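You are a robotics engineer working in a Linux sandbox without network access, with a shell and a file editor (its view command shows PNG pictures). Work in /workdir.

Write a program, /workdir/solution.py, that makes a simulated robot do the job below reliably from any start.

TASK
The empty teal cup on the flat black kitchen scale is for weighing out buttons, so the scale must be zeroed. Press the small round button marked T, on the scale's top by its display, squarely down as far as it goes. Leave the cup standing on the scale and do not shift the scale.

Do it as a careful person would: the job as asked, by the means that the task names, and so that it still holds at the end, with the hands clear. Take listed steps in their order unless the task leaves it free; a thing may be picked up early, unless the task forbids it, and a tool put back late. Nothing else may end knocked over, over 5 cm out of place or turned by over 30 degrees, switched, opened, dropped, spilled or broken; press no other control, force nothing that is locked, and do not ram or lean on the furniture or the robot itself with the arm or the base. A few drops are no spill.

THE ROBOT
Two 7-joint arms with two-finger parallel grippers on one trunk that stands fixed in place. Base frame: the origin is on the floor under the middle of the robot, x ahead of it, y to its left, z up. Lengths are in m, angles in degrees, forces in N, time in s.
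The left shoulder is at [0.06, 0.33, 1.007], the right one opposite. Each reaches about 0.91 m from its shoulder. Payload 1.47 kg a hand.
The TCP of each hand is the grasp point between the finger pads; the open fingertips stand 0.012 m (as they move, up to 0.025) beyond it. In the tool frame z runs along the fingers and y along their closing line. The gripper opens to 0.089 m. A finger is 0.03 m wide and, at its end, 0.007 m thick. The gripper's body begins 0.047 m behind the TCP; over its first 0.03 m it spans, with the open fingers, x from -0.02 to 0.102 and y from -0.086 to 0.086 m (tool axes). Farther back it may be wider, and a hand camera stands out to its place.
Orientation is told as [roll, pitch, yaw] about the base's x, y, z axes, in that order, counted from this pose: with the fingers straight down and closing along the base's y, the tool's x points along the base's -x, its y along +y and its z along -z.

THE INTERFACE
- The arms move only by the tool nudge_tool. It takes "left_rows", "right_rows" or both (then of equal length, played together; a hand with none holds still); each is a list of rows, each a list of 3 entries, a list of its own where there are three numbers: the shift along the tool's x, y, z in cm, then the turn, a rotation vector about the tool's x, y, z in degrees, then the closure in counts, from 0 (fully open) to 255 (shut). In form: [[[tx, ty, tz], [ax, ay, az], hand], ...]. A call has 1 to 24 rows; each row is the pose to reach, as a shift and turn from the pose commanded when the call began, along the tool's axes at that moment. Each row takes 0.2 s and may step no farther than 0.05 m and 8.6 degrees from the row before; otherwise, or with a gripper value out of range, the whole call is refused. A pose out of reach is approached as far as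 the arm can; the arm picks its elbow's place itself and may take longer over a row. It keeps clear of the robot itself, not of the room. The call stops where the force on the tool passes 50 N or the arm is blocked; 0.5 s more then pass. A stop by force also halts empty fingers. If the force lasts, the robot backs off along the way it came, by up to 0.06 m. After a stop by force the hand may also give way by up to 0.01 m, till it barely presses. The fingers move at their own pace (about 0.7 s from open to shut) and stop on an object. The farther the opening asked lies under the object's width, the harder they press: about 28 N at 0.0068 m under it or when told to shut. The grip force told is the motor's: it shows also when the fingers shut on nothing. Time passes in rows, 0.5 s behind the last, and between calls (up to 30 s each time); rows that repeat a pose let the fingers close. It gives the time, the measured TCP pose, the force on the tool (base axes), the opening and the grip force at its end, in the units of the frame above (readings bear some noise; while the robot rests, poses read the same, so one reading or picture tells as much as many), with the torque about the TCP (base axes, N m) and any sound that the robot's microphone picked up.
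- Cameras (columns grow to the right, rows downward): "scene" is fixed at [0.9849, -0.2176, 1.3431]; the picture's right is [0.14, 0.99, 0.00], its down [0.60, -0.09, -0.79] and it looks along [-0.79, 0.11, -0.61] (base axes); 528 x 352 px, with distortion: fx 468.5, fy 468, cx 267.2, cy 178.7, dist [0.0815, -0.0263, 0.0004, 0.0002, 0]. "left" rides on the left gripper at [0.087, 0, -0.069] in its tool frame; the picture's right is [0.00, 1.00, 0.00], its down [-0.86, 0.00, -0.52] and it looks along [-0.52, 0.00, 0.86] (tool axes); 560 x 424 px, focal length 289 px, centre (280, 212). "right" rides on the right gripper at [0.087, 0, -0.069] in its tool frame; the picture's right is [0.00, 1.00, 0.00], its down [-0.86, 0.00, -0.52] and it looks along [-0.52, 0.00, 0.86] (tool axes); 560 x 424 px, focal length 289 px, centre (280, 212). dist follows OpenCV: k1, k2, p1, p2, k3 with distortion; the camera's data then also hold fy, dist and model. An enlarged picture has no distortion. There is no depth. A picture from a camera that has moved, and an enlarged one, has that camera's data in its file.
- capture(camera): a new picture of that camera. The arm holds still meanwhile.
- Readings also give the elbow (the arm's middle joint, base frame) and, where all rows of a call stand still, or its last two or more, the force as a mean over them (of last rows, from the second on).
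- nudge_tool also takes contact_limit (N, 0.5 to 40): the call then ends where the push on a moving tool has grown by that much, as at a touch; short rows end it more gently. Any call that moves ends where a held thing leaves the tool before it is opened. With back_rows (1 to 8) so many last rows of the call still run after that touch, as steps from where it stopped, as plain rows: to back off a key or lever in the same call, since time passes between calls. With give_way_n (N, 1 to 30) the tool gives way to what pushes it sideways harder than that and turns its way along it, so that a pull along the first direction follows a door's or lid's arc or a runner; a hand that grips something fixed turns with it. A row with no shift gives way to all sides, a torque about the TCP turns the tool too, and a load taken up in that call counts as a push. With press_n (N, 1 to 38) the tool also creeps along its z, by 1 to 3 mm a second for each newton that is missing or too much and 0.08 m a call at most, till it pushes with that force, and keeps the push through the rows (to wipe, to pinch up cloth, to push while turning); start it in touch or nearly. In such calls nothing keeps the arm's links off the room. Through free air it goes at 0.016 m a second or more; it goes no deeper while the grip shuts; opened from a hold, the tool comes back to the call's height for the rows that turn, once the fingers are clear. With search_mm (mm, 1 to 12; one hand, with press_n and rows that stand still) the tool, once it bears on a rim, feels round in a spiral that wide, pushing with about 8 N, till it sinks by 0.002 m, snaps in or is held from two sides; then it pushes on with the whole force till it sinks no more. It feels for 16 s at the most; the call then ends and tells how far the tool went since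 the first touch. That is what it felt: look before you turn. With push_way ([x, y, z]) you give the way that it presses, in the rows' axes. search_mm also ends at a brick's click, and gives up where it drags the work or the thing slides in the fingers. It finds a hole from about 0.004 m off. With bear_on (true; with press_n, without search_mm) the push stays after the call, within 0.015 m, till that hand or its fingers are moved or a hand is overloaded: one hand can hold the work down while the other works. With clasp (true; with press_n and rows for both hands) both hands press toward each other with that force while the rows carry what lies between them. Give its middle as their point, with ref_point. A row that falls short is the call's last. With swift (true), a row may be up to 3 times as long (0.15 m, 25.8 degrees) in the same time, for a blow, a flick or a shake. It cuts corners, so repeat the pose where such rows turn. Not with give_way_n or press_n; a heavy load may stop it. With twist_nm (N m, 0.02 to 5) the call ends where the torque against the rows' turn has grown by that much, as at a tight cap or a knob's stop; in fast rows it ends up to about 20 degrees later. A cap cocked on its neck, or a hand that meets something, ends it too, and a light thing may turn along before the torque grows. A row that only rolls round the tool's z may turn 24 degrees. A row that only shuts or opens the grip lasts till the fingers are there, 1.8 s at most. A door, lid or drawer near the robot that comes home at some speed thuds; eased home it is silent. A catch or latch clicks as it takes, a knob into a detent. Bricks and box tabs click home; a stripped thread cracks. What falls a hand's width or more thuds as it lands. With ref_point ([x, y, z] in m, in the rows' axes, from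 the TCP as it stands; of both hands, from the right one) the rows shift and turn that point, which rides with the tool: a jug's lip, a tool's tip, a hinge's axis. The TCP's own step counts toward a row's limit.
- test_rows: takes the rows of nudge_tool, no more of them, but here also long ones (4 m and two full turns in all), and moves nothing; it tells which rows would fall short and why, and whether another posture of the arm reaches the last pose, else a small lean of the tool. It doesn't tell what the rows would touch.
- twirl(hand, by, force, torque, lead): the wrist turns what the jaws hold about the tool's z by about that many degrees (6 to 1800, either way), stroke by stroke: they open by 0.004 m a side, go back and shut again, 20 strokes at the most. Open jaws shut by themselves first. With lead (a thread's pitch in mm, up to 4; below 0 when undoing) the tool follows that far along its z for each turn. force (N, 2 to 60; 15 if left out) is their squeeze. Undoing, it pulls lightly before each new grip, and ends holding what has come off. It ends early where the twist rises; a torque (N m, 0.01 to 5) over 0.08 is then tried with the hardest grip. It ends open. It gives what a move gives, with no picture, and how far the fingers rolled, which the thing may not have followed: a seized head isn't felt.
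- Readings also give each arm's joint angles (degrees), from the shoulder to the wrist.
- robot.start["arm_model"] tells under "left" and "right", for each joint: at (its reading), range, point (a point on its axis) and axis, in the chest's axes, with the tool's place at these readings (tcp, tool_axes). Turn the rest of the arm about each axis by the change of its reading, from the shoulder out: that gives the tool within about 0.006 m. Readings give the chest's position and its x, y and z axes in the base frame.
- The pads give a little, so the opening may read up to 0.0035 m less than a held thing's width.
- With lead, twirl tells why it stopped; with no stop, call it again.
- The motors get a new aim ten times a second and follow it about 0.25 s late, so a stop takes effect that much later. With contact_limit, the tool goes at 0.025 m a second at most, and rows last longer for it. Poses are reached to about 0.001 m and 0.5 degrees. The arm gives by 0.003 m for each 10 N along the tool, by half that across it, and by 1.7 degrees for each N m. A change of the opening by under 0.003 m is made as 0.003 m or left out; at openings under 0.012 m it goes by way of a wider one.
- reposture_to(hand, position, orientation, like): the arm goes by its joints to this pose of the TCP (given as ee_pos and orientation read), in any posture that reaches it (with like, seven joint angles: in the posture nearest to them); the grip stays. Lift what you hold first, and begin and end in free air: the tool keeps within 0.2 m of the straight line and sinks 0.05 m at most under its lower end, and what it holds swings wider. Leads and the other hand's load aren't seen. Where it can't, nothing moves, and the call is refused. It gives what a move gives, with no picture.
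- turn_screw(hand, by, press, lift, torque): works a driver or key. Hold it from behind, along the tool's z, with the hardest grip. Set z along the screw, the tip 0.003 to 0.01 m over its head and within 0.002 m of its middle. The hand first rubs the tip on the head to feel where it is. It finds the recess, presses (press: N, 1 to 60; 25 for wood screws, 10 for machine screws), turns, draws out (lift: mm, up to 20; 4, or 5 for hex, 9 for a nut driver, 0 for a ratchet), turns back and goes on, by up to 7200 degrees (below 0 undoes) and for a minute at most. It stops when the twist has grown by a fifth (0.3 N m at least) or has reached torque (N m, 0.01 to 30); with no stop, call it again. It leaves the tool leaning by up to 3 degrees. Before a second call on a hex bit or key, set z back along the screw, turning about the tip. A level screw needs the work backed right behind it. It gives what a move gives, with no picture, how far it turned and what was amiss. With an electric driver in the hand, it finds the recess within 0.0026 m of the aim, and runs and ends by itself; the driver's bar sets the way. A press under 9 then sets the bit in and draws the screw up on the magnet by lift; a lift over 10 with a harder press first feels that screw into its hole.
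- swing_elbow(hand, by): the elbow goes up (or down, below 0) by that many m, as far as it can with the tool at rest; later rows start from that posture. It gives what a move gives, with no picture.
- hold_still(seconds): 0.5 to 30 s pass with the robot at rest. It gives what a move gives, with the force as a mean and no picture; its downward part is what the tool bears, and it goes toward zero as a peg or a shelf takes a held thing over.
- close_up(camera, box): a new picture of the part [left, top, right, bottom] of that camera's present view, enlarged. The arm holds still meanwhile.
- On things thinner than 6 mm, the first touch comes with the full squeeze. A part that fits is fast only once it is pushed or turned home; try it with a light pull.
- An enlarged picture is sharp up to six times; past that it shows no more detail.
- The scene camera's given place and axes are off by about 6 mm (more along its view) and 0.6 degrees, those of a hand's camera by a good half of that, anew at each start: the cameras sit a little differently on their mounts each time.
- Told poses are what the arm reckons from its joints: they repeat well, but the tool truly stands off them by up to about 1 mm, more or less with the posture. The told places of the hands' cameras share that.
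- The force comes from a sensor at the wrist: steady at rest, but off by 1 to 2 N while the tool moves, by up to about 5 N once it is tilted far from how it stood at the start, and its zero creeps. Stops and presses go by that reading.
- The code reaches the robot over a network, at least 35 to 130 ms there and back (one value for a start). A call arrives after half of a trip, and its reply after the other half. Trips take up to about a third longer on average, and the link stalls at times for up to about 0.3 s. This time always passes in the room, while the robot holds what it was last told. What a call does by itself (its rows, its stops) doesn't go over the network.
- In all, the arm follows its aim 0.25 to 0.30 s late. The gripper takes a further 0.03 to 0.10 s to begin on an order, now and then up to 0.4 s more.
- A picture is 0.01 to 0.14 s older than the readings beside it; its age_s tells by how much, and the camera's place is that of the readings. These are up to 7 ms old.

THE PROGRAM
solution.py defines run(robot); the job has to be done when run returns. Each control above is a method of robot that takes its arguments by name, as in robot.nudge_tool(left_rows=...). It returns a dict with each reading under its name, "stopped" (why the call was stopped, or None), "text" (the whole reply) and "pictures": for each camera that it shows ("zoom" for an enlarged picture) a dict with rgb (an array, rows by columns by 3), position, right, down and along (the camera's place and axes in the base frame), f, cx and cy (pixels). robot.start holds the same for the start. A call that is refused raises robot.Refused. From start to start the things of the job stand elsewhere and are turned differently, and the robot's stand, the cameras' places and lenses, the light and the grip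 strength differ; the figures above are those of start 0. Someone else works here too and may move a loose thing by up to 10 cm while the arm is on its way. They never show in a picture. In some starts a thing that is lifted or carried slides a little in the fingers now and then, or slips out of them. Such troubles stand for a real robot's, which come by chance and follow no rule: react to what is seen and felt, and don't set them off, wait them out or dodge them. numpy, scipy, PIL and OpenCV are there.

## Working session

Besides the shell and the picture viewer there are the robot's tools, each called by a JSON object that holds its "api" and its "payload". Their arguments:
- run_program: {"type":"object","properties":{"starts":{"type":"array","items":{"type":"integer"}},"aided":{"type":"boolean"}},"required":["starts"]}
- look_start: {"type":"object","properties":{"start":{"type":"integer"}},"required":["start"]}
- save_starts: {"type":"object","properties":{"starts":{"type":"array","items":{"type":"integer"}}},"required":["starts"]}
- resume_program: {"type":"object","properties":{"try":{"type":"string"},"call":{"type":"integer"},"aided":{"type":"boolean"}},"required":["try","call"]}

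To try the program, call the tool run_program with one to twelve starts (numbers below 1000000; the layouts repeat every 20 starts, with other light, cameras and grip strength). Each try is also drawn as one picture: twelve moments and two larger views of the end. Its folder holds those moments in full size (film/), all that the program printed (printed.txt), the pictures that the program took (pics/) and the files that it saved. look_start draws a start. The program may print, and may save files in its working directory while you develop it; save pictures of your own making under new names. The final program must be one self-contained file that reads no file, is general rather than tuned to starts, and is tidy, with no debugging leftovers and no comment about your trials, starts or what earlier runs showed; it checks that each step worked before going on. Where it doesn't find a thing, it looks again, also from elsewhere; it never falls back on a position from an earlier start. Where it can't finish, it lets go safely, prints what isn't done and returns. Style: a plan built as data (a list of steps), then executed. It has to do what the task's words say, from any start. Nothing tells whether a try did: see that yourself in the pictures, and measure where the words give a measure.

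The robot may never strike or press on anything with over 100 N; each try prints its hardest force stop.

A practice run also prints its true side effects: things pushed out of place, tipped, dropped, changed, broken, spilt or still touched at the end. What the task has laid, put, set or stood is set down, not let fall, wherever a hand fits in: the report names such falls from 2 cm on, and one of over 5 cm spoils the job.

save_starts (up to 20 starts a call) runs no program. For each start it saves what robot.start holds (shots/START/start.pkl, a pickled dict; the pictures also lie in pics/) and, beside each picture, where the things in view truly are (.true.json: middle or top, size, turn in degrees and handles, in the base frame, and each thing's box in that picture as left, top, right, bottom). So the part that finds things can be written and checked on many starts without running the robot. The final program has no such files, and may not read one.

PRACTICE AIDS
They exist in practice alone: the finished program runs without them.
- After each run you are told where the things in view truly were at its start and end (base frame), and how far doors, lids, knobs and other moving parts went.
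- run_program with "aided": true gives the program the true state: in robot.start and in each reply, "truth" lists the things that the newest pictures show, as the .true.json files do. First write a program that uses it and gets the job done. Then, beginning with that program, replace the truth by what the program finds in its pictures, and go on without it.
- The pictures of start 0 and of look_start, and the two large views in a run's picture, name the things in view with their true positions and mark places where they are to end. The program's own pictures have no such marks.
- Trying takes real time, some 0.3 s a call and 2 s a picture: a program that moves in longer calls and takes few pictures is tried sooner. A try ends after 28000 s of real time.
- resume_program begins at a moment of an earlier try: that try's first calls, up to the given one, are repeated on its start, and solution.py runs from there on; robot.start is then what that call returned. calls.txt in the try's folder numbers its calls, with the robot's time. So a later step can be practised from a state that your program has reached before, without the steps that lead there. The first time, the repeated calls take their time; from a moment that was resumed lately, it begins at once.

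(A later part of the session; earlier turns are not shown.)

```bash
cd /workdir; cat > solution.py <<'E'
import numpy as np, pickle
from scipy.spatial.transform import Rotation as Rot
R0=np.diag([-1.,1,-1])
def pose(r,h):
    return np.array(r[h+'_ee_pos']), Rot.from_euler('xyz',r[h+'_orientation'],degrees=True).as_matrix()@R0
def run(robot):
    st={'r':robot.start}
    def show(r,h,tag=''):
        st['r']=r
        print(tag,r['t'],r[h+'_ee_pos'],r[h+'_orientation'],r[h+'_force'],r[h+'_joint angles'][6],r[h+'_elbow'],(r['stopped'] or '')[:40],r.get('heard'),[t['now'] for t in r.get('truth',[]) if 'button' in t['name']])
    def rows(h,p,yaw,grip=255,step=0.04,rest=2):
        p0,Ra=pose(st['r'],h)
        Rb=Rot.from_euler('z',yaw,degrees=True).as_matrix()@R0
        d=Ra.T@(np.array(p)-p0); w=Rot.from_matrix(Ra.T@Rb).as_rotvec(degrees=True)
        n=int(max(1,np.ceil(np.linalg.norm(d)/step),np.ceil(np.linalg.norm(w)/8)))
        R=[[list(d*100*k/n),list(w*k/n),grip] for k in range(1,n+1)]
        return {h+'_rows':R+R[-1:]*rest}
    def go(h,p,yaw=0,grip=255,step=0.04,rest=2,**kw):
        r=robot.nudge_tool(**rows(h,p,yaw,grip,step,rest),**kw); show(r,h); return r
    b=np.array([t for t in robot.start['truth'] if 'button' in t['name']][0]['handles'][0])
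    go('left',[0.42,b[1]+0.38,1.07],grip=0)
    h='right'
    for yaw in (0,30,90,-30):
        r=robot.test_rows(**rows(h,b+[0,0,0.03],yaw)); print(yaw,{k:v for k,v in r.items() if k!='truth'})
    r=robot.test_rows(**rows(h,b+[0.5,0,0.03],0)); print(yaw,{k:v for k,v in r.items() if k!='truth'})
    go(h,b+[0,0.04,0.17],0);go(h,b+[0,0.04,0.17],70);go(h,b+[0,0.04,0.12],20)
    go(h,b+[0,0,0.06],20);go(h,b+[0,0,0.06],20)
    robot.capture(camera=h)
    print('A: guarded 4N then press')
    go(h,b+[0,0,0.035],20)
    go(h,b+[0,0,0.015],20,step=0.001,rest=0,contact_limit=4)
    r=robot.nudge_tool(right_rows=[[[0,0,0],[0,0,0],255]]*4,press_n=6); show(r,h); print(r['text'].split('\n')[-3:], list(r))
    show(robot.hold_still(seconds=0.5),h)
    go(h,b+[0,0,0.035],20,step=0.004)
    print('B: guarded 1N then press')
    go(h,b+[0,0,0.035],20)
    go(h,b+[0,0,0.02],20,step=0.0007,rest=0,contact_limit=1)
    r=robot.nudge_tool(right_rows=[[[0,0,0],[0,0,0],255]]*4,press_n=6); show(r,h)
    show(robot.hold_still(seconds=0.5),h)
    go(h,b+[0,0,0.035],20,step=0.004)
    print('C: press only')
    go(h,b+[0,0,0.03],20)
    r=robot.nudge_tool(right_rows=[[[0,0,0],[0,0,0],255]]*4,press_n=6); show(r,h)
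    show(robot.hold_still(seconds=0.5),h)
    go(h,b+[0,0,0.035],20,step=0.004)
    go(h,b+[0,0.04,0.17],20,grip=0)
    robot.capture(camera=h)
E
```

```text
(no output)
```

{"api": "run_program", "payload": {"starts": [1,18], "aided": true}}

```text
start 1: the program ran to its end; ended at 39 s after 28 calls; force stops 0; side effects: none; picture: runs/005_start1/film.png
truly, at the start (base frame, m): kitchen scale tare button middle [0.372, -0.055, 0.779], slid to -0.0 (shut 0.0, open 0.002); teal plastic cup middle [0.488, 0.0, 0.801], turned -90.0 degrees; kitchen scale middle [0.458, 0.0, 0.769], turned -90.0 degrees; slim red pouch middle [0.707, 0.257, 0.818]; wooden toggle middle [0.471, 0.407, 0.762], turned -152.0 degrees; slim red pouch middle [0.707, 0.257, 0.779]; deep teal pouch middle [0.698, 0.382, 0.87]; tape roll on its spool middle [0.574, 0.469, 0.842], turned 96.0 degrees; tape dispenser middle [0.58, 0.442, 0.805], turned -90.0 degrees
truly, at the end (base frame, m): kitchen scale tare button middle [0.372, -0.055, 0.779], slid to -0.0 (shut 0.0, open 0.002); teal plastic cup middle [0.488, 0.0, 0.801], turned -90.0 degrees; kitchen scale middle [0.458, 0.0, 0.769], turned -90.0 degrees; tape roll on its spool middle [0.574, 0.469, 0.842], turned 96.0 degrees; wooden toggle middle [0.471, 0.407, 0.762], turned -152.0 degrees; tape dispenser middle [0.58, 0.442, 0.805], turned -90.0 degrees; deep teal pouch middle [0.698, 0.382, 0.87]; slim red pouch middle [0.707, 0.257, 0.818]; slim red pouch middle [0.707, 0.257, 0.779]; shallow teal pouch middle [0.777, 0.408, 0.82]
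truly, parts that move: kitchen scale tare button slides from 0 (shut) to 2 (open) mm: -0 at the start, -0 to 2 on the way, -0 at the end
94, 1.2619]  None [-0.0]
A: guarded 4N then press
 13.8 [0.3723, -0.055, 0.8152] [0.2, -0.2, 20.0] [0.5, -0.2, 0.1] -127.6 [0.2119, -0.3861, 1.2569]  None [-0.0]
 17.4 [0.3724, -0.0545, 0.8037] [0.2, -0.1, 20.0] [0.1, -0.8, 1.9] -126.4 [0.2189, -0.3828, 1.2532] stopped in row 15 (right hand): the forc click [0.0014]
 18.8 [0.3727, -0.0546, 0.8028] [0.1, -0.1, 20.0] [-0.9, -2.0, 6.1] -126.3 [0.2198, -0.383, 1.2529]  None [0.002]
["right joints allow a turn about the tool's z of: [320.0, -60.0]", 'chest position: [-0.0001, -0.0001, 1.0068]', 'chest axes: [[1.0, 0.0, 0.0001], [0.0, 1.0, 0.0], [-0.0001, 0.0, 1.0]]'] ['stopped', 'text', 't', 'left_ee_pos', 'left_orientation', 'left_force', 'left_mean force', 'left_moment', 'left_grip_width', 'left_gripper_force', 'left_joint angles', 'left_elbow', 'right_ee_pos', 'right_orientation', 'right_force', 'right_mean force', 'right_moment', 'right_grip_width', 'right_gripper_force', 'right_joint angles', 'right_elbow', "right joints allow a turn about the tool's z of", 'chest position', 'chest axes', 'truth', 'pictures']
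 19.9 [0.3727, -0.0546, 0.8028] [0.1, -0.1, 20.0] [-0.9, -2.1, 6.1] -126.3 [0.2198, -0.383, 1.2529]  None [0.002]
 21.7 [0.3718, -0.0555, 0.813] [-0.1, 0.1, 20.0] [0.1, -0.2, 0.0] -127.3 [0.2143, -0.3861, 1.2551]  None [-0.0]
B: guarded 1N then press
 22.9 [0.3725, -0.0546, 0.8154] [-0.1, 0.1, 20.0] [0.1, -0.2, -0.4] -127.4 [0.2139, -0.386, 1.2559]  None [-0.0]
 27.0 [0.3712, -0.0551, 0.8052] [-0.1, 0.2, 20.0] [0.2, -0.2, 0.2] -126.4 [0.2192, -0.384, 1.253] stopped in row 18 (right hand): the forc None [-0.0]
 28.4 [0.3714, -0.0549, 0.803] [-0.2, 0.1, 20.0] [-1.4, -2.7, 6.2] -126.1 [0.22, -0.3831, 1.2518]  click [0.002]
 29.5 [0.3714, -0.0549, 0.803] [-0.2, 0.1, 20.0] [-1.3, -2.7, 6.1] -126.1 [0.22, -0.3831, 1.2518]  None [0.002]
 31.3 [0.3719, -0.0551, 0.8122] [0.2, -0.2, 20.0] [0.0, -0.3, -0.1] -126.9 [0.2139, -0.3871, 1.2552]  None [-0.0]
C: press only
 32.5 [0.3719, -0.055, 0.8103] [0.2, -0.2, 20.0] [0.2, -0.2, -0.1] -126.7 [0.216, -0.387, 1.2539]  None [-0.0]
 33.9 [0.3724, -0.0551, 0.8027] [0.1, -0.2, 20.0] [-1.4, -3.3, 7.6] -126.0 [0.22, -0.384, 1.252]  click [0.002]
 34.9 [0.3724, -0.0551, 0.8027] [0.1, -0.2, 20.0] [-1.2, -3.2, 7.5] -126.0 [0.22, -0.384, 1.252]  None [0.002]
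 36.8 [0.3718, -0.0545, 0.8124] [-0.2, 0.2, 20.0] [0.0, -0.6, 0.1] -126.8 [0.216, -0.3858, 1.2541]  None [-0.0]
 38.5 [0.3717, -0.0154, 0.9509] [0.2, 0.3, 20.2] [0.1, -0.3, -0.2] -130.9 [0.189, -0.393, 1.268]  None [-0.0]

start 18: the program ran to its end; ended at 39 s after 28 calls; force stops 0; side effects: none; picture: runs/005_start18/film.png
truly, at the start (base frame, m): kitchen scale tare button middle [0.514, 0.028, 0.779], slid to -0.0 (shut 0.0, open 0.002); teal plastic cup middle [0.63, 0.083, 0.801], turned -90.0 degrees; kitchen scale middle [0.6, 0.083, 0.769], turned -90.0 degrees; wooden toggle middle [0.521, 0.457, 0.762], turned -152.0 degrees; tape roll on its spool middle [0.624, 0.519, 0.842], turned 96.0 degrees; slim red pouch middle [0.757, 0.307, 0.818]; deep teal pouch middle [0.748, 0.432, 0.87]; tape dispenser middle [0.63, 0.492, 0.805], turned -90.0 degrees; slim red pouch middle [0.757, 0.307, 0.779]
truly, at the end (base frame, m): kitchen scale tare button middle [0.514, 0.028, 0.779], slid to -0.0 (shut 0.0, open 0.002); teal plastic cup middle [0.63, 0.083, 0.801], turned -90.0 degrees; kitchen scale middle [0.6, 0.083, 0.769], turned -90.0 degrees; tape roll on its spool middle [0.624, 0.519, 0.842], turned 96.0 degrees; wooden toggle middle [0.521, 0.457, 0.762], turned -152.0 degrees; tape dispenser middle [0.63, 0.492, 0.805], turned -90.0 degrees; slim red pouch middle [0.757, 0.307, 0.818]; deep teal pouch middle [0.748, 0.432, 0.87]; slim red pouch middle [0.757, 0.307, 0.779]; tailor's chalk middle [0.557, 0.6, 0.763], turned -10.0 degrees; small toothbrush for seams middle [0.589, 0.61, 0.764], turned -16.0 degrees; navy wiping rag middle [0.655, 0.613, 0.763], its own corners [[0.584, 0.632, 0.763], [0.589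, 0.576, 0.761], [0.701, 0.55, 0.761], [0.707, 0.667, 0.761]], 100% lying open; gas lighter middle [0.59, 0.685, 0.766], turned -111.0 degrees; yellow-lined red pouch middle [0.923, 0.062, 0.772]
truly, parts that move: kitchen scale tare button slides from 0 (shut) to 2 (open) mm: -0 at the start, -0 to 2 on the way, -0 at the end
-0.1, -0.2] -124.0 [0.3421, -0.3609, 1.097]  None [-0.0]
A: guarded 4N then press
 13.7 [0.514, 0.0273, 0.8151] [0.0, 0.0, 20.0] [0.0, 0.0, 0.0] -123.5 [0.3449, -0.3619, 1.088]  None [-0.0]
 17.7 [0.5139, 0.0278, 0.8028] [0.0, 0.0, 20.0] [-0.1, -0.3, 1.9] -123.3 [0.3458, -0.3608, 1.084] stopped in row 17 (right hand): the forc click [0.0014]
 19.1 [0.5141, 0.028, 0.802] [0.0, 0.0, 20.0] [-0.9, -1.9, 5.9] -123.3 [0.3458, -0.3608, 1.084]  None [0.002]
["right joints allow a turn about the tool's z of: [360.0, -50.0]", 'chest position: [-0.0001, 0.0, 1.007]', 'chest axes: [[1.0, 0.0, 0.0001], [0.0, 1.0, 0.0], [-0.0001, 0.0, 1.0]]'] ['stopped', 'text', 't', 'left_ee_pos', 'left_orientation', 'left_force', 'left_mean force', 'left_moment', 'left_grip_width', 'left_gripper_force', 'left_joint angles', 'left_elbow', 'right_ee_pos', 'right_orientation', 'right_force', 'right_mean force', 'right_moment', 'right_grip_width', 'right_gripper_force', 'right_joint angles', 'right_elbow', "right joints allow a turn about the tool's z of", 'chest position', 'chest axes', 'truth', 'pictures']
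 20.1 [0.5141, 0.028, 0.802] [0.0, 0.0, 20.0] [-0.8, -1.7, 6.0] -123.3 [0.3458, -0.3608, 1.084]  None [0.002]
 21.9 [0.5138, 0.0281, 0.8118] [0.0, 0.0, 20.0] [0.0, 0.0, 0.0] -123.5 [0.3439, -0.361, 1.089]  None [-0.0]
B: guarded 1N then press
 23.1 [0.5138, 0.0279, 0.8149] [0.0, 0.0, 20.0] [0.1, -0.2, -0.1] -123.6 [0.3439, -0.3608, 1.0912]  None [-0.0]
 27.3 [0.5142, 0.0281, 0.8044] [0.0, 0.0, 20.0] [0.2, 0.0, 0.5] -123.5 [0.345, -0.3609, 1.087] stopped in row 18 (right hand): the forc None [-0.0]
 28.7 [0.5141, 0.0279, 0.802] [0.0, 0.0, 20.0] [-1.1, -2.1, 5.6] -123.4 [0.3453, -0.3599, 1.0859]  click [0.002]
 29.8 [0.5141, 0.0279, 0.802] [0.0, 0.0, 20.0] [-1.2, -1.9, 5.7] -123.4 [0.3453, -0.3599, 1.0859]  None [0.002]
 31.6 [0.5139, 0.0278, 0.8117] [0.0, 0.0, 20.0] [0.1, -0.1, -0.1] -123.6 [0.344, -0.361, 1.091]  None [-0.0]
C: press only
 32.8 [0.5139, 0.0279, 0.8105] [0.0, 0.0, 20.0] [0.1, 0.0, 0.0] -123.6 [0.344, -0.361, 1.091]  None [-0.0]
 34.1 [0.5143, 0.0279, 0.8023] [0.0, 0.0, 20.0] [-0.1, -1.3, 3.7] -123.5 [0.345, -0.3599, 1.0881]  click [0.002]
 35.2 [0.5143, 0.0279, 0.8022] [0.0, 0.0, 20.0] [-0.5, -1.7, 4.1] -123.5 [0.345, -0.3599, 1.0881]  None [0.002]
 37.0 [0.5139, 0.0284, 0.8131] [0.0, 0.0, 20.0] [0.0, -0.2, -0.1] -123.8 [0.343, -0.3599, 1.0929]  None [-0.0]
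 38.8 [0.5131, 0.068, 0.9499] [-0.2, -0.2, 20.1] [0.0, -0.1, -0.1] -127.2 [0.3241, -0.3091, 1.1419]  None [-0.0]
```

```bash
cd /workdir; ls runs; cat runs/*_start1/printed.txt | cut -c1-700
```

```text
002_start0
005_start1
005_start18
 2.0 [0.4194, 0.3249, 1.0698] [0.0, 0.0, 0.0] [-0.1, -0.2, -0.1] -169.2 [-0.002, 0.391, 1.2919]  None [-0.0]
0 {'stopped': None, 'text': 'every row is in reach', 'every row is in reach': '', 'pictures': {}}
30 {'stopped': None, 'text': 'every row is in reach', 'every row is in reach': '', 'pictures': {}}
90 {'stopped': None, 'text': 'every row is in reach', 'every row is in reach': '', 'pictures': {}}
-30 {'stopped': None, 'text': 'every row is in reach', 'every row is in reach': '', 'pictures': {}}
-30 {'stopped': None, 'text': 'right hand would fall short: row 10, 11, 12, 13, 14, 15, 16 (row 10: the arm is stretched; short by 0.007 m and 0.0 degrees; no clear posture reaches the last pose from here)', 'right hand would fall short': 'row 10, 11, 12, 13, 14, 15, 16 (row 10: the arm is stretched; short by 0.007 m and 0.0 degrees; no clear posture reaches the last pose from here)', 'pictures': {}}
 4.7 [0.3713, -0.015, 0.9498] [0.0, 0.0, -0.1] [0.4, -0.1, 0.2] -118.8 [0.1481, -0.3638, 1.289]  None [-0.0]
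 7.5 [0.3724, -0.0151, 0.95] [0.1, 0.0, 70.2] [0.1, -0.1, -0.3] -172.9 [0.23, -0.4149, 1.2359]  None [-0.0]
 9.9 [0.3725, -0.015, 0.9004] [0.0, 0.1, 19.8] [0.2, -0.3, -0.2] -129.4 [0.1971, -0.381, 1.2658]  None [-0.0]
 11.3 [0.3717, -0.055, 0.8398] [-0.1, 0.0, 20.0] [0.1, -0.2, -0.1] -129.2 [0.1999, -0.394, 1.2619]  None [-0.0]
 12.5 [0.3719, -0.0549, 0.8399] [-0.1, 0.0, 20.0] [0.4, -0.1, -0.1] -129.2 [0.1999, -0.394, 1.2619]  None [-0.0]
A: guarded 4N then press
 13.8 [0.3723, -0.055, 0.8152] [0.2, -0.2, 20.0] [0.5, -0.2, 0.1] -127.6 [0.2119, -0.3861, 1.2569]  None [-0.0]
 17.4 [0.3724, -0.0545, 0.8037] [0.2, -0.1, 20.0] [0.1, -0.8, 1.9] -126.4 [0.2189, -0.3828, 1.2532] stopped in row 15 (right hand): the forc click [0.0014]
 18.8 [0.3727, -0.0546, 0.8028] [0.1, -0.1, 20.0] [-0.9, -2.0, 6.1] -126.3 [0.2198, -0.383, 1.2529]  None [0.002]
["right joints allow a turn about the tool's z of: [320.0, -60.0]", 'chest position: [-0.0001, -0.0001, 1.0068]', 'chest axes: [[1.0, 0.0, 0.0001], [0.0, 1.0, 0.0], [-0.0001, 0.0, 1.0]]'] ['stopped', 'text', 't', 'left_ee_pos', 'left_orientation', 'left_force', 'left_mean force', 'left_moment', 'left_grip_width', 'left_gripper_force', 'left_joint angles', 'left_elbow', 'right_ee_pos', 'right_orientation', 'right_force', 'right_mean force', 'right_moment', 'right_grip_width', 'right_gripper_force', 'right_joint angles', 'right_elbow', "right joints allow a turn about the tool's z of", 'chest position', 'chest axes', 'truth', 'pictures']
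 19.9 [0.3727, -0.0546, 0.8028] [0.1, -0.1, 20.0] [-0.9, -2.1, 6.1] -126.3 [0.2198, -0.383, 1.2529]  None [0.002]
 21.7 [0.3718, -0.0555, 0.813] [-0.1, 0.1, 20.0] [0.1, -0.2, 0.0] -127.3 [0.2143, -0.3861, 1.2551]  None [-0.0]
B: guarded 1N then press
 22.9 [0.3725, -0.0546, 0.8154] [-0.1, 0.1, 20.0] [0.1, -0.2, -0.4] -127.4 [0.2139, -0.386, 1.2559]  None [-0.0]
 27.0 [0.3712, -0.0551, 0.8052] [-0.1, 0.2, 20.0] [0.2, -0.2, 0.2] -126.4 [0.2192, -0.384, 1.253] stopped in row 18 (right hand): the forc None [-0.0]
 28.4 [0.3714, -0.0549, 0.803] [-0.2, 0.1, 20.0] [-1.4, -2.7, 6.2] -126.1 [0.22, -0.3831, 1.2518]  click [0.002]
 29.5 [0.3714, -0.0549, 0.803] [-0.2, 0.1, 20.0] [-1.3, -2.7, 6.1] -126.1 [0.22, -0.3831, 1.2518]  None [0.002]
 31.3 [0.3719, -0.0551, 0.8122] [0.2, -0.2, 20.0] [0.0, -0.3, -0.1] -126.9 [0.2139, -0.3871, 1.2552]  None [-0.0]
C: press only
 32.5 [0.3719, -0.055, 0.8103] [0.2, -0.2, 20.0] [0.2, -0.2, -0.1] -126.7 [0.216, -0.387, 1.2539]  None [-0.0]
 33.9 [0.3724, -0.0551, 0.8027] [0.1, -0.2, 20.0] [-1.4, -3.3, 7.6] -126.0 [0.22, -0.384, 1.252]  click [0.002]
 34.9 [0.3724, -0.0551, 0.8027] [0.1, -0.2, 20.0] [-1.2, -3.2, 7.5] -126.0 [0.22, -0.384, 1.252]  None [0.002]
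 36.8 [0.3718, -0.0545, 0.8124] [-0.2, 0.2, 20.0] [0.0, -0.6, 0.1] -126.8 [0.216, -0.3858, 1.2541]  None [-0.0]
 38.5 [0.3717, -0.0154, 0.9509] [0.2, 0.3, 20.2] [0.1, -0.3, -0.2] -130.9 [0.189, -0.393, 1.268]  None [-0.0]
```

```bash
cd /workdir; cat > core.py <<'E'
"""Zero the kitchen scale: find its T button, press it straight down, and read the display."""
from dataclasses import dataclass

import cv2
import numpy as np
from scipy.optimize import least_squares
from scipy.spatial.transform import Rotation

# The scale (m), seen as its display is read: the button lies to the right of the display.
DISPLAY_SIZE = (0.060, 0.024)
DISPLAY_TO_BUTTON = 0.055
BUTTON_HEIGHT = 0.002
PLATFORM_SIZE = (0.17, 0.22)
DISPLAY_TO_PLATFORM = 0.086
LETTER_STROKES = [((0.0, 0.0038), (0.004, 0.0009)), ((0.0, 0.0), (0.0012, 0.0047))]
LETTER_MATCH = 0.7

# The robot (m, degrees, N).
UP = np.array([0.0, 0.0, 1.0])
FINGERS_DOWN = np.diag([-1.0, 1.0, -1.0])
SHOULDERS = {"left": np.array([0.06, 0.33, 1.007]), "right": np.array([0.06, -0.33, 1.007])}
OPEN, SHUT = 0, 255
SHUT_TIP = 0.024
HAND_GAP = 0.36
TRAVEL_STEP, GUARDED_STEP, FEELING_STEP, TURN_STEP = 0.03, 0.005, 0.0007, 7.0
BUMP_FORCE, TOUCH_FORCE, PRESS_FORCE = 3.0, 1.0, 6.0

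# Heights of the TCP over the button, and how far the button may lie off its measured height.
PARK_HEIGHT, HIGH_VIEW, LOW_VIEW, HOVER_HEIGHT = 0.28, 0.17, 0.12, 0.062
HEIGHT_DOUBT = 0.011

# Hand yaws as (for pressing, for the side view); each attempt takes another pair.
YAW_PAIRS = [(0, 50), (0, -50), (45, 0), (-45, 0), (45, 95), (-45, -95)]
# Shifts of the hand, ahead and to its left, that move a lamp's reflection off the panel.
STANDPOINTS = [(0, 0), (-0.05, 0), (0, 0.06), (0, -0.06), (0.04, 0), (-0.06, 0.07), (-0.06, -0.07)]
# Places from which the hands' cameras sweep the reachable table.
LOOKOUTS = [("left", (0.36, 0.12, 1.1)), ("right", (0.36, -0.12, 1.1)),
            ("right", (0.54, -0.2, 1.1)), ("left", (0.54, 0.2, 1.1)),
            ("left", (0.42, 0.45, 1.1)), ("right", (0.42, -0.45, 1.1))]
ATTEMPTS = 5


class StepFailed(Exception):
    """A step's check did not hold."""


@dataclass
class Panel:
    """The middle of the button's top, and the heading (rad) from the display to the button."""
    button: np.ndarray
    heading: float

    @property
    def across(self):
        return np.array([np.cos(self.heading), np.sin(self.heading), 0.0])

    @property
    def inward(self):
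        return np.cross(UP, self.across)

    @property
    def display(self):
        return self.button - DISPLAY_TO_BUTTON * self.across - BUTTON_HEIGHT * UP

    @property
    def middle(self):
        return self.button - 0.7 * DISPLAY_TO_BUTTON * self.across


@dataclass
class Sighting:
    """The panel as one picture shows it, with the display's middle as measured by itself."""
    picture: dict
    panel: Panel
    display: np.ndarray
    score: float


# ---------------------------------------------------------------- camera geometry

def unit(vector):
    return vector / np.linalg.norm(vector)


def camera_axes(picture):
    return np.column_stack([picture["right"], picture["down"], picture["along"]])


def lens(picture):
    matrix = np.array([[picture["f"], 0, picture["cx"] - 0.5],
                       [0, picture.get("fy", picture["f"]), picture["cy"] - 0.5],
                       [0, 0, 1]])
    return matrix, np.asarray(picture.get("dist", np.zeros(5)), float)


def to_pixels(picture, points):
    local = (np.reshape(points, (-1, 3)) - picture["position"]) @ camera_axes(picture)
    pixels = cv2.projectPoints(local, np.zeros(3), np.zeros(3), *lens(picture))[0]
    return pixels.reshape(np.shape(points)[:-1] + (2,))


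def to_rays(picture, pixels):
    flat = cv2.undistortPoints(np.asarray(pixels, float).reshape(-1, 1, 2), *lens(picture))[:, 0]
    return np.column_stack([flat, np.ones(len(flat))]) @ camera_axes(picture).T


def remounted(picture, mount):
    """The picture with its camera shifted by mount[:3] and turned by mount[3:], in its own axes."""
    axes = camera_axes(picture)
    right, down, along = (axes @ Rotation.from_rotvec(mount[3:]).as_matrix()).T
    return {**picture, "position": picture["position"] + axes @ mount[:3],
            "right": right, "down": down, "along": along}


def patch_grid(half_size, step):
    columns, rows = (round(half / step) for half in half_size)
    return np.meshgrid(np.arange(-columns, columns + 1) * step, np.arange(rows, -rows - 1, -1) * step)


def top_view(picture, panel, centre, half_size, step):
    """The picture laid flat around a point of the scale's top, upright as the display is read."""
    u, v = patch_grid(half_size, step)
    points = centre + u[..., None] * panel.across + v[..., None] * panel.inward
    pixels = to_pixels(picture, points).astype(np.float32)
    return cv2.remap(np.ascontiguousarray(picture["rgb"]), pixels[..., 0], pixels[..., 1], cv2.INTER_LINEAR)


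def box_around(picture, centre, radius):
    """A box for close_up that holds a level disc, kept inside the picture."""
    angles = np.linspace(0, 2 * np.pi, 16, endpoint=False)
    rim = centre + radius * np.column_stack([np.cos(angles), np.sin(angles), np.zeros_like(angles)])
    pixels = to_pixels(picture, rim)
    size = np.array(picture["rgb"].shape[1::-1])
    low = np.clip(pixels.min(axis=0), 0, size - 40)
    high = np.clip(pixels.max(axis=0), low + 40, size)
    return [int(value) for value in (*low, *high)]


# ---------------------------------------------------------------- seeing the scale

def grey(rgb):
    return cv2.cvtColor(np.ascontiguousarray(rgb), cv2.COLOR_RGB2GRAY)


def level_rectangle(picture, contour):
    """A bright outline as (x, y, length, angle) 1 m under the camera, if it has the display's shape."""
    area = -cv2.contourArea(contour, oriented=True)
    if area < 100:
        return None
    rows, columns = picture["rgb"].shape[:2]
    left, top, width, height = cv2.boundingRect(contour)
    if min(left, top, columns - left - width, rows - top - height) < 1:
        return None
    hull = cv2.convexHull(contour)
    rays = to_rays(picture, hull)
    if area < 0.5 * cv2.contourArea(hull) or rays[:, 2].max() > -0.2:
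        return None
    outline = (rays[:, :2] / -rays[:, 2:]).astype(np.float32)
    middle, (length, breadth), angle = cv2.minAreaRect(outline)
    if length < breadth:
        length, breadth, angle = breadth, length, angle + 90
    shape = length / breadth * DISPLAY_SIZE[1] / DISPLAY_SIZE[0]
    if not 0.8 < shape < 1.2 or cv2.contourArea(outline) < 0.85 * length * breadth:
        return None
    return np.array([*middle, length, angle])


def find_displays(picture):
    """Bright rectangles that may be the display, as (middle, heading of the long side)."""
    image = cv2.GaussianBlur(grey(picture["rgb"]), (0, 0), 0.7)
    groups = []
    for level in range(50, 251, 8):
        contours, _ = cv2.findContours((image > level).astype(np.uint8), cv2.RETR_LIST, cv2.CHAIN_APPROX_SIMPLE)
        for contour in contours:
            found = level_rectangle(picture, contour)
            if found is None:
                continue
            for group in groups:
                if np.linalg.norm(group[-1][:3] - found[:3]) < 0.15 * found[2]:
                    found[3] += 180 * round((group[-1][3] - found[3]) / 180)
                    group.append(found)
                    break
            else:
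                groups.append([found])
    return [(picture["position"] + DISPLAY_SIZE[0] / length * np.array([x, y, -1.0]), np.radians(angle))
            for x, y, length, angle in (np.median(group, axis=0) for group in groups)]


def find_letter(picture, panel, reach=0.006):
    """The best match of a white T near the panel's button, as (score, point)."""
    step, half = 0.0002, 0.007
    u, v = patch_grid((half, half), step)
    letter = np.zeros(u.shape, np.float32)
    for (at_u, at_v), (half_u, half_v) in LETTER_STROKES:
        letter[(abs(u - at_u) < half_u + step / 2) & (abs(v - at_v) < half_v + step / 2)] = 1
    pixel = np.linalg.norm(panel.button - picture["position"]) / picture["f"]
    letter = cv2.GaussianBlur(letter, (0, 0), max(1.0, 0.8 * pixel / step))
    patch = grey(top_view(picture, panel, panel.button, (half + reach, half + reach), step))
    scores = cv2.matchTemplate(patch.astype(np.float32), letter, cv2.TM_CCOEFF_NORMED)
    _, score, _, (column, row) = cv2.minMaxLoc(scores)
    centre = len(scores) // 2
    return score, panel.button + step * ((column - centre) * panel.across + (centre - row) * panel.inward)


def find_panels(picture):
    """All displays with a T beside them, the best match first."""
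    sightings = []
    for display, angle in find_displays(picture):
        for heading in (angle, angle + np.pi):
            guess = Panel(display - Panel(np.zeros(3), heading).display, heading)
            score, button = find_letter(picture, guess)
            if score > LETTER_MATCH and button[2] > 0:
                sightings.append(Sighting(picture, Panel(button, heading), display, score))
    return sorted(sightings, key=lambda sighting: -sighting.score)


def read_characters(sighting):
    """The display's characters from left to right, each as (width, height, height of its hole)."""
    step = 0.0002
    inside = [side / 2 - 0.001 for side in DISPLAY_SIZE]
    patch = grey(top_view(sighting.picture, sighting.panel, sighting.display, inside, step))
    ink = cv2.morphologyEx(cv2.GaussianBlur(patch, (0, 0), 1.0), cv2.MORPH_BLACKHAT, np.ones((31, 31), np.uint8))
    _, mask = cv2.threshold(ink, 0, 1, cv2.THRESH_BINARY + cv2.THRESH_OTSU)
    contours, tree = cv2.findContours(mask, cv2.RETR_CCOMP, cv2.CHAIN_APPROX_SIMPLE)
    boxes = [np.array(cv2.boundingRect(contour)) * step for contour in contours]
    parents = tree[0, :, 3] if contours else []
    characters = []
    for index, (left, _, width, height) in enumerate(boxes):
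        if parents[index] < 0 and height > 0.4 * DISPLAY_SIZE[1] and width > 0.003:
            hole = max((box[3] for box, parent in zip(boxes, parents) if parent == index), default=0.0)
            characters.append((left, width, height, hole))
    return [character[1:] for character in sorted(characters)]


def reads_zero(sighting):
    """Whether the display holds just one upright ring before its unit."""
    characters = read_characters(sighting)
    if len(characters) != 2:
        return False
    width, height, hole = characters[0]
    return width < 0.9 * height and hole > 0.5 * height


def cup_on_scale(picture, panel):
    step = 0.002
    centre = panel.display + DISPLAY_TO_PLATFORM * panel.inward
    patch = top_view(picture, panel, centre, [side / 2 for side in PLATFORM_SIZE], step)
    teal = cv2.inRange(cv2.cvtColor(patch, cv2.COLOR_RGB2HSV), (82, 110, 40), (106, 255, 255))
    return np.count_nonzero(teal) * step ** 2 > 0.001


def triangulate(sightings):
    """Fit the panel and the camera's mounting error to views from several sides.

    Returns the panel, the mount and the largest misfit in standard deviations.
    """
    ray_noise = 0.002
    mount_spread = np.array([0.003] * 3 + [0.005] * 3)
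    spacing_spread = 0.0005

    def misfits(values):
        panel, stretch, mount = Panel(values[:3], values[3]), values[4], values[5:]
        display = panel.display - stretch * panel.across
        parts = [[stretch / spacing_spread], mount / mount_spread]
        for sighting in sightings:
            told, true = sighting.picture, remounted(sighting.picture, mount)
            for seen, point in ((sighting.panel.button, panel.button), (sighting.display, display)):
                measured = unit(seen - told["position"]) @ camera_axes(told)
                expected = unit(point - true["position"]) @ camera_axes(true)
                parts.append((measured - expected) / ray_noise)
        return np.concatenate(parts)

    last = sightings[-1].panel
    fit = least_squares(misfits, np.concatenate([last.button, [last.heading], np.zeros(7)]), x_scale=0.01)
    return Panel(fit.x[:3], fit.x[3]), fit.x[5:], np.abs(fit.fun).max()


# ---------------------------------------------------------------- the arms

def yawed(yaw):
    return Rotation.from_euler("z", yaw, degrees=True).as_matrix()


class Arms:
    """Straight moves with the fingers pointing down, checked against the readings."""

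    def __init__(self, robot):
        self.robot = robot
        self.reading = robot.start
        self.closure = {"left": OPEN, "right": OPEN}

    def position(self, hand):
        return np.array(self.reading[f"{hand}_ee_pos"], float)

    def yaw(self, hand):
        return self.reading[f"{hand}_orientation"][2]

    def lift_force(self, hand):
        return self.reading.get(f"{hand}_mean force", self.reading[f"{hand}_force"])[2]

    def way_to(self, hand, target, yaw):
        """The shift (m) and turn (degrees) to a pose, in the tool's present axes."""
        angles = self.reading[f"{hand}_orientation"]
        axes = Rotation.from_euler("xyz", angles, degrees=True).as_matrix() @ FINGERS_DOWN
        turn = Rotation.from_matrix(axes.T @ yawed(yaw) @ FINGERS_DOWN).as_rotvec(degrees=True)
        return axes.T @ (target - self.position(hand)), turn

    def row(self, hand, shift=(0, 0, 0), turn=(0, 0, 0)):
        return [[100 * float(value) for value in shift], [float(value) for value in turn], self.closure[hand]]

    def play(self, hand, rows, **options):
        self.reading = self.robot.nudge_tool(**{f"{hand}_rows": rows}, **options)
        return self.reading["stopped"]

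    def can_reach(self, hand, poses):
        rows = [self.row(hand, *self.way_to(hand, target, yaw)) for target, yaw in poses]
        return "fall short" not in self.robot.test_rows(**{f"{hand}_rows": rows})["text"]

    def advance(self, hand, target, yaw, step, **options):
        """Go toward a pose; returns why the arm was stopped on the way, or None."""
        rows_per_call = 22
        while True:
            shift, turn = self.way_to(hand, target, yaw)
            count = int(np.ceil(max(np.linalg.norm(shift) / step, np.linalg.norm(turn) / TURN_STEP, 1)))
            shares = np.arange(1, min(count, rows_per_call) + 1) / count
            rows = [self.row(hand, share * shift, share * turn) for share in shares]
            before = self.position(hand)
            stopped = self.play(hand, rows + rows[-1:] * 2, **options)
            if stopped or count <= rows_per_call:
                return stopped
            if np.linalg.norm(self.position(hand) - target) > np.linalg.norm(before - target) - step:
                return "it gets no nearer"

    def move(self, hand, target, yaw, step=TRAVEL_STEP, tolerance=0.01, **options):
        for _ in range(3):
            stopped = self.advance(hand, target, yaw, step, **options)
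            if stopped:
                raise StepFailed(f"the {hand} hand was stopped: {stopped}")
            shift, turn = self.way_to(hand, target, yaw)
            if np.linalg.norm(shift) < tolerance and np.linalg.norm(turn) < 400 * tolerance:
                return
        raise StepFailed(f"the {hand} hand does not reach its place")

    def rise_to(self, hand, height, **options):
        here = self.position(hand)
        if here[2] < height - 0.003:
            self.move(hand, np.array([here[0], here[1], height]), self.yaw(hand), **options)

    def set_fingers(self, hand, closure):
        if closure != self.closure[hand]:
            self.closure[hand] = closure
            self.play(hand, [self.row(hand)] * 2)

    def make_room(self, hand, target, height):
        """Move the other hand up and outward if it is near where this hand is to go."""
        other, outward = ("right", -1) if hand == "left" else ("left", 1)
        x, y, z = self.position(other)
        if outward * (y - target[1]) < HAND_GAP - 0.02:
            self.move(other, np.array([x, target[1] + outward * HAND_GAP, max(z, height)]),
                      self.yaw(other), tolerance=0.03)


# ---------------------------------------------------------------- the job

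class Job:
    """The steps of the job; each raises StepFailed unless it sees or feels that it worked."""

    def __init__(self, robot):
        self.robot = robot
        self.arms = Arms(robot)
        self.attempt = 0
        self.hand = None
        self.yaws = {}
        self.panel = None
        self.sightings = []
        self.mount = np.zeros(6)
        self.pressed = False

    def capture(self, camera):
        return self.robot.capture(camera=camera)["pictures"][camera]

    def enlarge(self, camera, picture, centre, radius):
        return self.robot.close_up(camera=camera, box=box_around(picture, centre, radius))["pictures"]["zoom"]

    def sight(self, camera):
        """The panel as a camera shows it now, confirmed in an enlarged picture, or None."""
        picture = self.capture(camera)
        for rough in find_panels(picture)[:3]:
            for fine in find_panels(self.enlarge(camera, picture, rough.panel.middle, 0.06)):
                if len(read_characters(fine)) >= 2:
                    return fine
        return None

    def sights_from_above(self, height, yaw):
        """Sightings by the working hand, from one standpoint over the panel after another."""
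        for ahead, left in STANDPOINTS:
            target = self.panel.middle + yawed(yaw) @ [ahead, left, height]
            if self.arms.can_reach(self.hand, [(target, yaw)]):
                self.arms.move(self.hand, target, yaw)
                sighting = self.sight(self.hand)
                if sighting:
                    yield sighting

    def search(self):
        for camera in ("left", "right", "scene"):
            yield self.sight(camera)
        for hand, place in LOOKOUTS:
            target = np.array(place)
            if self.arms.can_reach(hand, [(target, 0)]):
                self.arms.make_room(hand, target, target[2])
                self.arms.rise_to(hand, target[2])
                self.arms.move(hand, target, 0, tolerance=0.03)
                yield self.sight(hand) or self.sight("scene")

    def find_scale(self):
        sighting = next(filter(None, self.search()), None)
        if sighting is None:
            raise StepFailed("no camera shows the display with its T button")
        self.panel, self.sightings = sighting.panel, []

    def choose_hand(self):
        button = self.panel.button
        turn = self.attempt % len(YAW_PAIRS)
        for hand in sorted(SHOULDERS, key=lambda side: np.linalg.norm(SHOULDERS[side] - button)):
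            self.arms.make_room(hand, button, button[2] + PARK_HEIGHT)
            for press, side in YAW_PAIRS[turn:] + YAW_PAIRS[:turn]:
                over_panel = self.panel.middle + HIGH_VIEW * UP
                poses = [(over_panel, press), (over_panel, side), (over_panel, press), (button, press)]
                if self.arms.can_reach(hand, poses):
                    self.hand, self.yaws = hand, {"press": press, "side": side}
                    return
        raise StepFailed("neither hand reaches the button")

    def view_panel(self, height, side):
        sighting = next(self.sights_from_above(height, self.yaws[side]), None)
        if sighting is None:
            raise StepFailed("the hand's camera does not show the panel")
        self.panel = sighting.panel
        self.sightings.append(sighting)

    def locate_button(self):
        panel, mount, misfit = triangulate(self.sightings)
        if misfit > 4.5:
            raise StepFailed("the views disagree on where the button is")
        self.panel, self.mount = panel, mount

    def shut_fingers(self):
        self.arms.move(self.hand, self.panel.button + LOW_VIEW * UP, self.yaws["press"])
        self.arms.set_fingers(self.hand, SHUT)
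        if self.arms.reading[f"{self.hand}_grip_width"] > 0.004:
            raise StepFailed("the fingers did not shut")

    def lower_to(self, height):
        self.arms.move(self.hand, self.panel.button + height * UP, self.yaws["press"],
                       step=GUARDED_STEP, tolerance=0.002, contact_limit=BUMP_FORCE)

    def aim(self):
        self.lower_to(HOVER_HEIGHT)
        picture = remounted(self.capture(self.hand), self.mount)
        zoom = remounted(self.enlarge(self.hand, picture, self.panel.button, 0.03), self.mount)
        score, button = find_letter(zoom, self.panel)
        if score < LETTER_MATCH or np.linalg.norm(button - self.panel.button) > 0.004:
            raise StepFailed("the T is not seen under the fingertips")
        self.panel = Panel(button, self.panel.heading)

    def press_depth(self):
        """How far the fingertips are under the measured height of the button's top."""
        return self.panel.button[2] + SHUT_TIP - self.arms.position(self.hand)[2]

    def touch_button(self):
        self.lower_to(SHUT_TIP + HEIGHT_DOUBT)
        lowest = self.panel.button + (SHUT_TIP - HEIGHT_DOUBT) * UP
        if not self.arms.advance(self.hand, lowest, self.yaws["press"], FEELING_STEP, contact_limit=TOUCH_FORCE):
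            raise StepFailed("the fingertips met nothing")

    def press_button(self):
        self.arms.play(self.hand, [self.arms.row(self.hand)] * 4, press_n=PRESS_FORCE)
        for _ in range(3):
            depth = self.press_depth()
            self.arms.play(self.hand, [self.arms.row(self.hand)] * 3, press_n=PRESS_FORCE)
            if self.arms.lift_force(self.hand) > 0.7 * PRESS_FORCE and self.press_depth() - depth < 0.0004:
                break
        else:
            raise StepFailed("the button did not come to a firm stop")
        if abs(self.press_depth() - BUTTON_HEIGHT) > HEIGHT_DOUBT:
            raise StepFailed("the fingertips stopped at another height than the button's")
        self.pressed = True

    def withdraw(self):
        """Straight up, slowly at first, and open the fingers once they are clear."""
        if self.hand is not None:
            top = self.panel.button[2]
            self.arms.rise_to(self.hand, top + SHUT_TIP + HEIGHT_DOUBT, step=GUARDED_STEP)
            self.arms.rise_to(self.hand, top + HIGH_VIEW)
            self.arms.set_fingers(self.hand, OPEN)

    def check_display(self):
        for count, sighting in enumerate(self.sights_from_above(HIGH_VIEW, self.yaws["press"])):
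            if reads_zero(sighting):
                self.sightings.append(sighting)
                return
            if count >= 1:
                break
        raise StepFailed("the display is not seen to read zero")

    def report(self):
        before, after = self.sightings[0].panel, self.sightings[-1].panel
        print("The T button was pressed to its stop, and the display reads zero.")
        shift = np.linalg.norm((after.button - before.button)[:2])
        if shift > 0.01:
            print(f"Not as asked: the scale stands {100 * shift:.0f} cm from where it was measured.")
        if not any(cup_on_scale(self.capture(camera), after) for camera in (self.hand, "scene")):
            print("Not confirmed: the cup is not seen on the scale.")


PLAN = [
    ("find the scale", Job.find_scale, {}),
    ("choose a hand", Job.choose_hand, {}),
    ("view the panel", Job.view_panel, {"height": HIGH_VIEW, "side": "press"}),
    ("view it from the side", Job.view_panel, {"height": HIGH_VIEW, "side": "side"}),
    ("view it from close by", Job.view_panel, {"height": LOW_VIEW, "side": "press"}),
    ("locate the button", Job.locate_button, {}),
    ("shut the fingers", Job.shut_fingers, {}),
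    ("aim at the T", Job.aim, {}),
    ("touch the button", Job.touch_button, {}),
    ("press it to its stop", Job.press_button, {}),
    ("withdraw", Job.withdraw, {}),
    ("check the display", Job.check_display, {}),
    ("report", Job.report, {}),
]
RETREAT = [("withdraw", Job.withdraw, {})]


def execute(job, plan):
    """Run the steps in order; returns whether all of them worked."""
    for name, step, arguments in plan:
        try:
            step(job, **arguments)
        except (StepFailed, job.robot.Refused) as trouble:
            print(f"Could not {name}: {trouble}.")
            return False
    return True


def run(robot):
    job = Job(robot)
    for attempt in range(ATTEMPTS):
        job.attempt = attempt
        if execute(job, PLAN):
            return
        execute(job, RETREAT)
    print("Not done: " + ("the button was pressed, but the display was not seen to read zero."
                          if job.pressed else "the T button was not pressed, so the scale is not zeroed."))
E
cat > shim.py <<'E'


# ---- development logging
def _wrap():
    global find_panels, triangulate, find_letter
    np.set_printoptions(precision=4, suppress=True)
    def logged(name, step):
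        def f(job, **kw):
            step(job, **kw)
            h = job.hand or 'right'; r = job.arms.reading
            tb = [t['now'] for t in r.get('truth', []) if 'button' in t['name']]
            extra = ''
            if name.startswith(('view', 'check')):
                s = job.sightings[-1]; extra = f"score {s.score:.2f} spacing {np.linalg.norm((s.panel.button-s.display)[:2])*1000:.2f} chars {np.round(np.array(read_characters(s))*1000,1).tolist()}"
            if name.startswith('locate'):
                extra = f"mount {job.mount*1000} misfit {triangulate(job.sightings)[2]:.2f}"
            if name.startswith('choose'): extra = f"{h} {job.yaws}"
            if name.startswith(('touch', 'press')): extra = f"tcp {r[h+'_ee_pos']} ori {r[h+'_orientation']} F {r[h+'_force']} depth {job.press_depth()*1000:.1f} heard {r.get('heard')} {tb}"
            print(f"# {r['t']:5.1f} {name:22s} {job.panel.button} {extra}")
        return f
    PLAN[:] = [(n, logged(n, s), a) for n, s, a in PLAN]
_wrap()
E
cat core.py shim.py > solution.py; python3 -c "import solution"
```

```text
(no output)
```

{"api": "run_program", "payload": {"starts": [0,36,53]}}

```text
start 0: the program ran to its end; ended at 34 s after 33 calls; force stops 0; side effects: none; picture: runs/006_start0/film.png
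truly, at the start (base frame, m): kitchen scale tare button middle [0.464, -0.111, 0.779], slid to -0.0 (shut 0.0, open 0.002); teal plastic cup middle [0.58, -0.056, 0.801], turned -90.0 degrees; kitchen scale middle [0.55, -0.056, 0.769], turned -90.0 degrees; slim red pouch middle [0.707, 0.308, 0.818]; slim red pouch middle [0.707, 0.308, 0.779]; deep teal pouch middle [0.698, 0.432, 0.87]
truly, at the end (base frame, m): kitchen scale tare button middle [0.464, -0.111, 0.779], slid to -0.0 (shut 0.0, open 0.002); teal plastic cup middle [0.58, -0.056, 0.801], turned -90.0 degrees; kitchen scale middle [0.55, -0.056, 0.769], turned -90.0 degrees; slim red pouch middle [0.707, 0.308, 0.818]; deep teal pouch middle [0.698, 0.432, 0.87]; wooden toggle middle [0.471, 0.457, 0.762], turned -152.0 degrees; tape dispenser middle [0.58, 0.492, 0.805], turned -90.0 degrees; slim red pouch middle [0.707, 0.308, 0.779]
truly, parts that move: kitchen scale tare button slides from 0 (shut) to 2 (open) mm: -0 at the start, -0 to 2 on the way, -0 at the end
#   0.0 find the scale         [ 0.46   -0.1101  0.7769] 
#   2.2 choose a hand          [ 0.46   -0.1101  0.7769] right {'press': 0, 'side': 50}
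#   5.5 view the panel         [ 0.464  -0.1083  0.7798] score 0.96 spacing 54.60 chars [[10.0, 15.0, 0.0], [11.4, 14.8, 6.8], [10.8, 16.2, 8.2]]
#   8.4 view it from the side  [ 0.4618 -0.1096  0.779 ] score 0.92 spacing 54.80 chars [[10.0, 15.0, 0.0], [11.6, 15.0, 6.6], [11.0, 16.4, 8.0]]
#  11.2 view it from close by  [ 0.4637 -0.1085  0.7798] score 0.97 spacing 54.60 chars [[10.0, 14.8, 0.0], [11.6, 15.0, 6.8], [10.8, 16.2, 8.2]]
#  11.2 locate the button      [ 0.4642 -0.1118  0.7781] mount [-2.5874 -0.1479 -0.0848  0.6425 -2.0728 -0.5554] misfit 0.86
#  14.8 shut the fingers       [ 0.4642 -0.1118  0.7781] 
#  18.2 aim at the T           [ 0.4644 -0.1118  0.7781] 
#  24.1 touch the button       [ 0.4644 -0.1118  0.7781] tcp [0.4647, -0.1121, 0.804] ori [-0.2, 0.2, 0.0] F [-0.6, 0.5, 0.4] depth -1.9 heard None []
#  26.7 press it to its stop   [ 0.4644 -0.1118  0.7781] tcp [0.4648, -0.1119, 0.802] ori [-0.2, 0.2, -0.1] F [-3.2, -0.3, 7.1] depth 0.1 heard None []
#  31.8 withdraw               [ 0.4644 -0.1118  0.7781] 
#  33.3 check the display      [ 0.4644 -0.1118  0.7781] score 0.95 spacing 54.60 chars [[10.0, 15.0, 11.2], [10.6, 16.0, 8.2]]
The T button was pressed to its stop, and the display reads zero.
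#  33.3 report                 [ 0.4644 -0.1118  0.7781]

start 36: the program ran to its end; ended at 36 s after 38 calls; force stops 0; side effects: none; picture: runs/006_start36/film.png
truly, at the start (base frame, m): kitchen scale tare button middle [0.414, -0.154, 0.779], slid to -0.0 (shut 0.0, open 0.002); teal plastic cup middle [0.53, -0.099, 0.801], turned -90.0 degrees; kitchen scale middle [0.5, -0.099, 0.769], turned -90.0 degrees; yellow-lined red pouch middle [0.823, 0.062, 0.772]; slim red pouch middle [0.657, 0.307, 0.818]; slim red pouch middle [0.657, 0.307, 0.779]
truly, at the end (base frame, m): kitchen scale tare button middle [0.414, -0.154, 0.779], slid to -0.0 (shut 0.0, open 0.002); teal plastic cup middle [0.53, -0.099, 0.801], turned -90.0 degrees; kitchen scale middle [0.5, -0.099, 0.769], turned -90.0 degrees; slim red pouch middle [0.657, 0.307, 0.818]; slim red pouch middle [0.657, 0.307, 0.779]; tape dispenser middle [0.53, 0.492, 0.805], turned -90.0 degrees; wooden toggle middle [0.421, 0.457, 0.762], turned -152.0 degrees; shallow teal pouch middle [0.727, 0.458, 0.82]
truly, parts that move: kitchen scale tare button slides from 0 (shut) to 2 (open) mm: -0 at the start, -0 to 2 on the way, -0 at the end
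#   0.0 find the scale         [ 0.4119 -0.1522  0.7842] 
#   3.1 choose a hand          [ 0.4119 -0.1522  0.7842] right {'press': 0, 'side': 50}
#   6.1 view the panel         [ 0.4186 -0.1569  0.7794] score 0.90 spacing 54.80 chars [[10.2, 15.0, 0.0], [11.8, 15.0, 7.0], [11.0, 16.4, 8.0]]
#  10.7 view it from the side  [ 0.4193 -0.1533  0.7786] score 0.87 spacing 54.40 chars [[10.2, 15.4, 0.0], [11.8, 15.4, 6.8], [11.0, 16.6, 8.0]]
#  13.6 view it from close by  [ 0.4186 -0.1569  0.7795] score 0.91 spacing 54.80 chars [[10.0, 15.2, 0.0], [11.8, 15.2, 6.6], [11.0, 16.4, 8.0]]
#  13.6 locate the button      [ 0.4156 -0.1551  0.7795] mount [ 1.6608 -2.2883 -1.4321  1.4117  0.5056  0.2425] misfit 0.76
#  16.9 shut the fingers       [ 0.4156 -0.1551  0.7795] 
#  20.3 aim at the T           [ 0.4156 -0.1555  0.7795] 
#  26.6 touch the button       [ 0.4156 -0.1555  0.7795] tcp [0.4158, -0.1551, 0.8047] ori [-0.1, 0.0, 0.3] F [-0.1, 0.1, 0.8] depth -1.2 heard None []
#  29.2 press it to its stop   [ 0.4156 -0.1555  0.7795] tcp [0.4159, -0.1548, 0.8024] ori [0.0, 0.0, 0.3] F [-1.9, -0.1, 5.7] depth 1.1 heard None []
#  34.5 withdraw               [ 0.4156 -0.1555  0.7795] 
#  36.0 check the display      [ 0.4156 -0.1555  0.7795] score 0.90 spacing 54.60 chars [[10.2, 15.4, 11.0], [10.8, 16.2, 8.0]]
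The T button was pressed to its stop, and the display reads zero.
#  36.0 report                 [ 0.4156 -0.1555  0.7795]

start 53: the program ran to its end; ended at 41 s after 45 calls; force stops 0; side effects: none; picture: runs/006_start53/film.png
truly, at the start (base frame, m): kitchen scale tare button middle [0.359, -0.055, 0.779], slid to -0.0 (shut 0.0, open 0.002); teal plastic cup middle [0.475, 0.0, 0.801], turned -90.0 degrees; kitchen scale middle [0.445, 0.0, 0.769], turned -90.0 degrees; slim red pouch middle [0.707, 0.257, 0.818]; slim red pouch middle [0.707, 0.257, 0.779]; deep teal pouch middle [0.698, 0.382, 0.87]; wooden toggle middle [0.471, 0.407, 0.762], turned -152.0 degrees; tape roll on its spool middle [0.574, 0.469, 0.842], turned 96.0 degrees; tape dispenser middle [0.58, 0.442, 0.805], turned -90.0 degrees
truly, at the end (base frame, m): kitchen scale tare button middle [0.359, -0.055, 0.779], slid to -0.0 (shut 0.0, open 0.002); teal plastic cup middle [0.475, 0.0, 0.801], turned -90.0 degrees; kitchen scale middle [0.445, 0.0, 0.769], turned -90.0 degrees; deep teal pouch middle [0.698, 0.382, 0.87]; tape dispenser middle [0.58, 0.442, 0.805], turned -90.0 degrees; slim red pouch middle [0.707, 0.257, 0.818]; slim red pouch middle [0.707, 0.257, 0.779]; slim red pouch middle [0.79, 0.436, 0.778]
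truly, parts that move: kitchen scale tare button slides from 0 (shut) to 2 (open) mm: -0 at the start, -0 to 2 on the way, -0 at the end
#   0.0 find the scale         [ 0.3559 -0.0396  0.7786] 
#   3.3 choose a hand          [ 0.3559 -0.0396  0.7786] right {'press': 0, 'side': 50}
#   6.6 view the panel         [ 0.3566 -0.0536  0.778 ] score 0.95 spacing 54.80 chars [[10.0, 15.0, 0.0], [11.6, 15.0, 6.8], [10.8, 16.4, 8.0]]
#  13.6 view it from the side  [ 0.3575 -0.0554  0.7772] score 0.91 spacing 55.00 chars [[10.0, 15.0, 0.0], [11.8, 15.0, 6.6], [11.0, 16.4, 8.0]]
#  16.7 view it from close by  [ 0.3566 -0.0535  0.7777] score 0.95 spacing 54.80 chars [[10.0, 15.0, 0.0], [11.6, 15.0, 6.6], [10.8, 16.2, 8.0]]
#  16.7 locate the button      [ 0.3589 -0.0539  0.7773] mount [-0.4522  1.5118  0.9184 -1.1391  0.8773  0.3587] misfit 0.50
#  20.1 shut the fingers       [ 0.3589 -0.0539  0.7773] 
#  23.6 aim at the T           [ 0.3591 -0.0537  0.7773] 
#  29.7 touch the button       [ 0.3591 -0.0537  0.7773] tcp [0.3592, -0.0533, 0.8043] ori [0.1, 0.3, -0.1] F [-0.7, -0.4, 1.0] depth -3.0 heard click []
#  32.4 press it to its stop   [ 0.3591 -0.0537  0.7773] tcp [0.3591, -0.0534, 0.8025] ori [0.1, 0.3, -0.1] F [-2.0, -1.4, 6.7] depth -1.2 heard None []
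#  37.5 withdraw               [ 0.3591 -0.0537  0.7773] 
#  40.8 check the display      [ 0.3591 -0.0537  0.7773] score 0.95 spacing 54.61 chars [[10.0, 15.2, 11.0], [10.8, 16.0, 8.2]]
The T button was pressed to its stop, and the display reads zero.
#  40.8 report                 [ 0.3591 -0.0537  0.7773]
```

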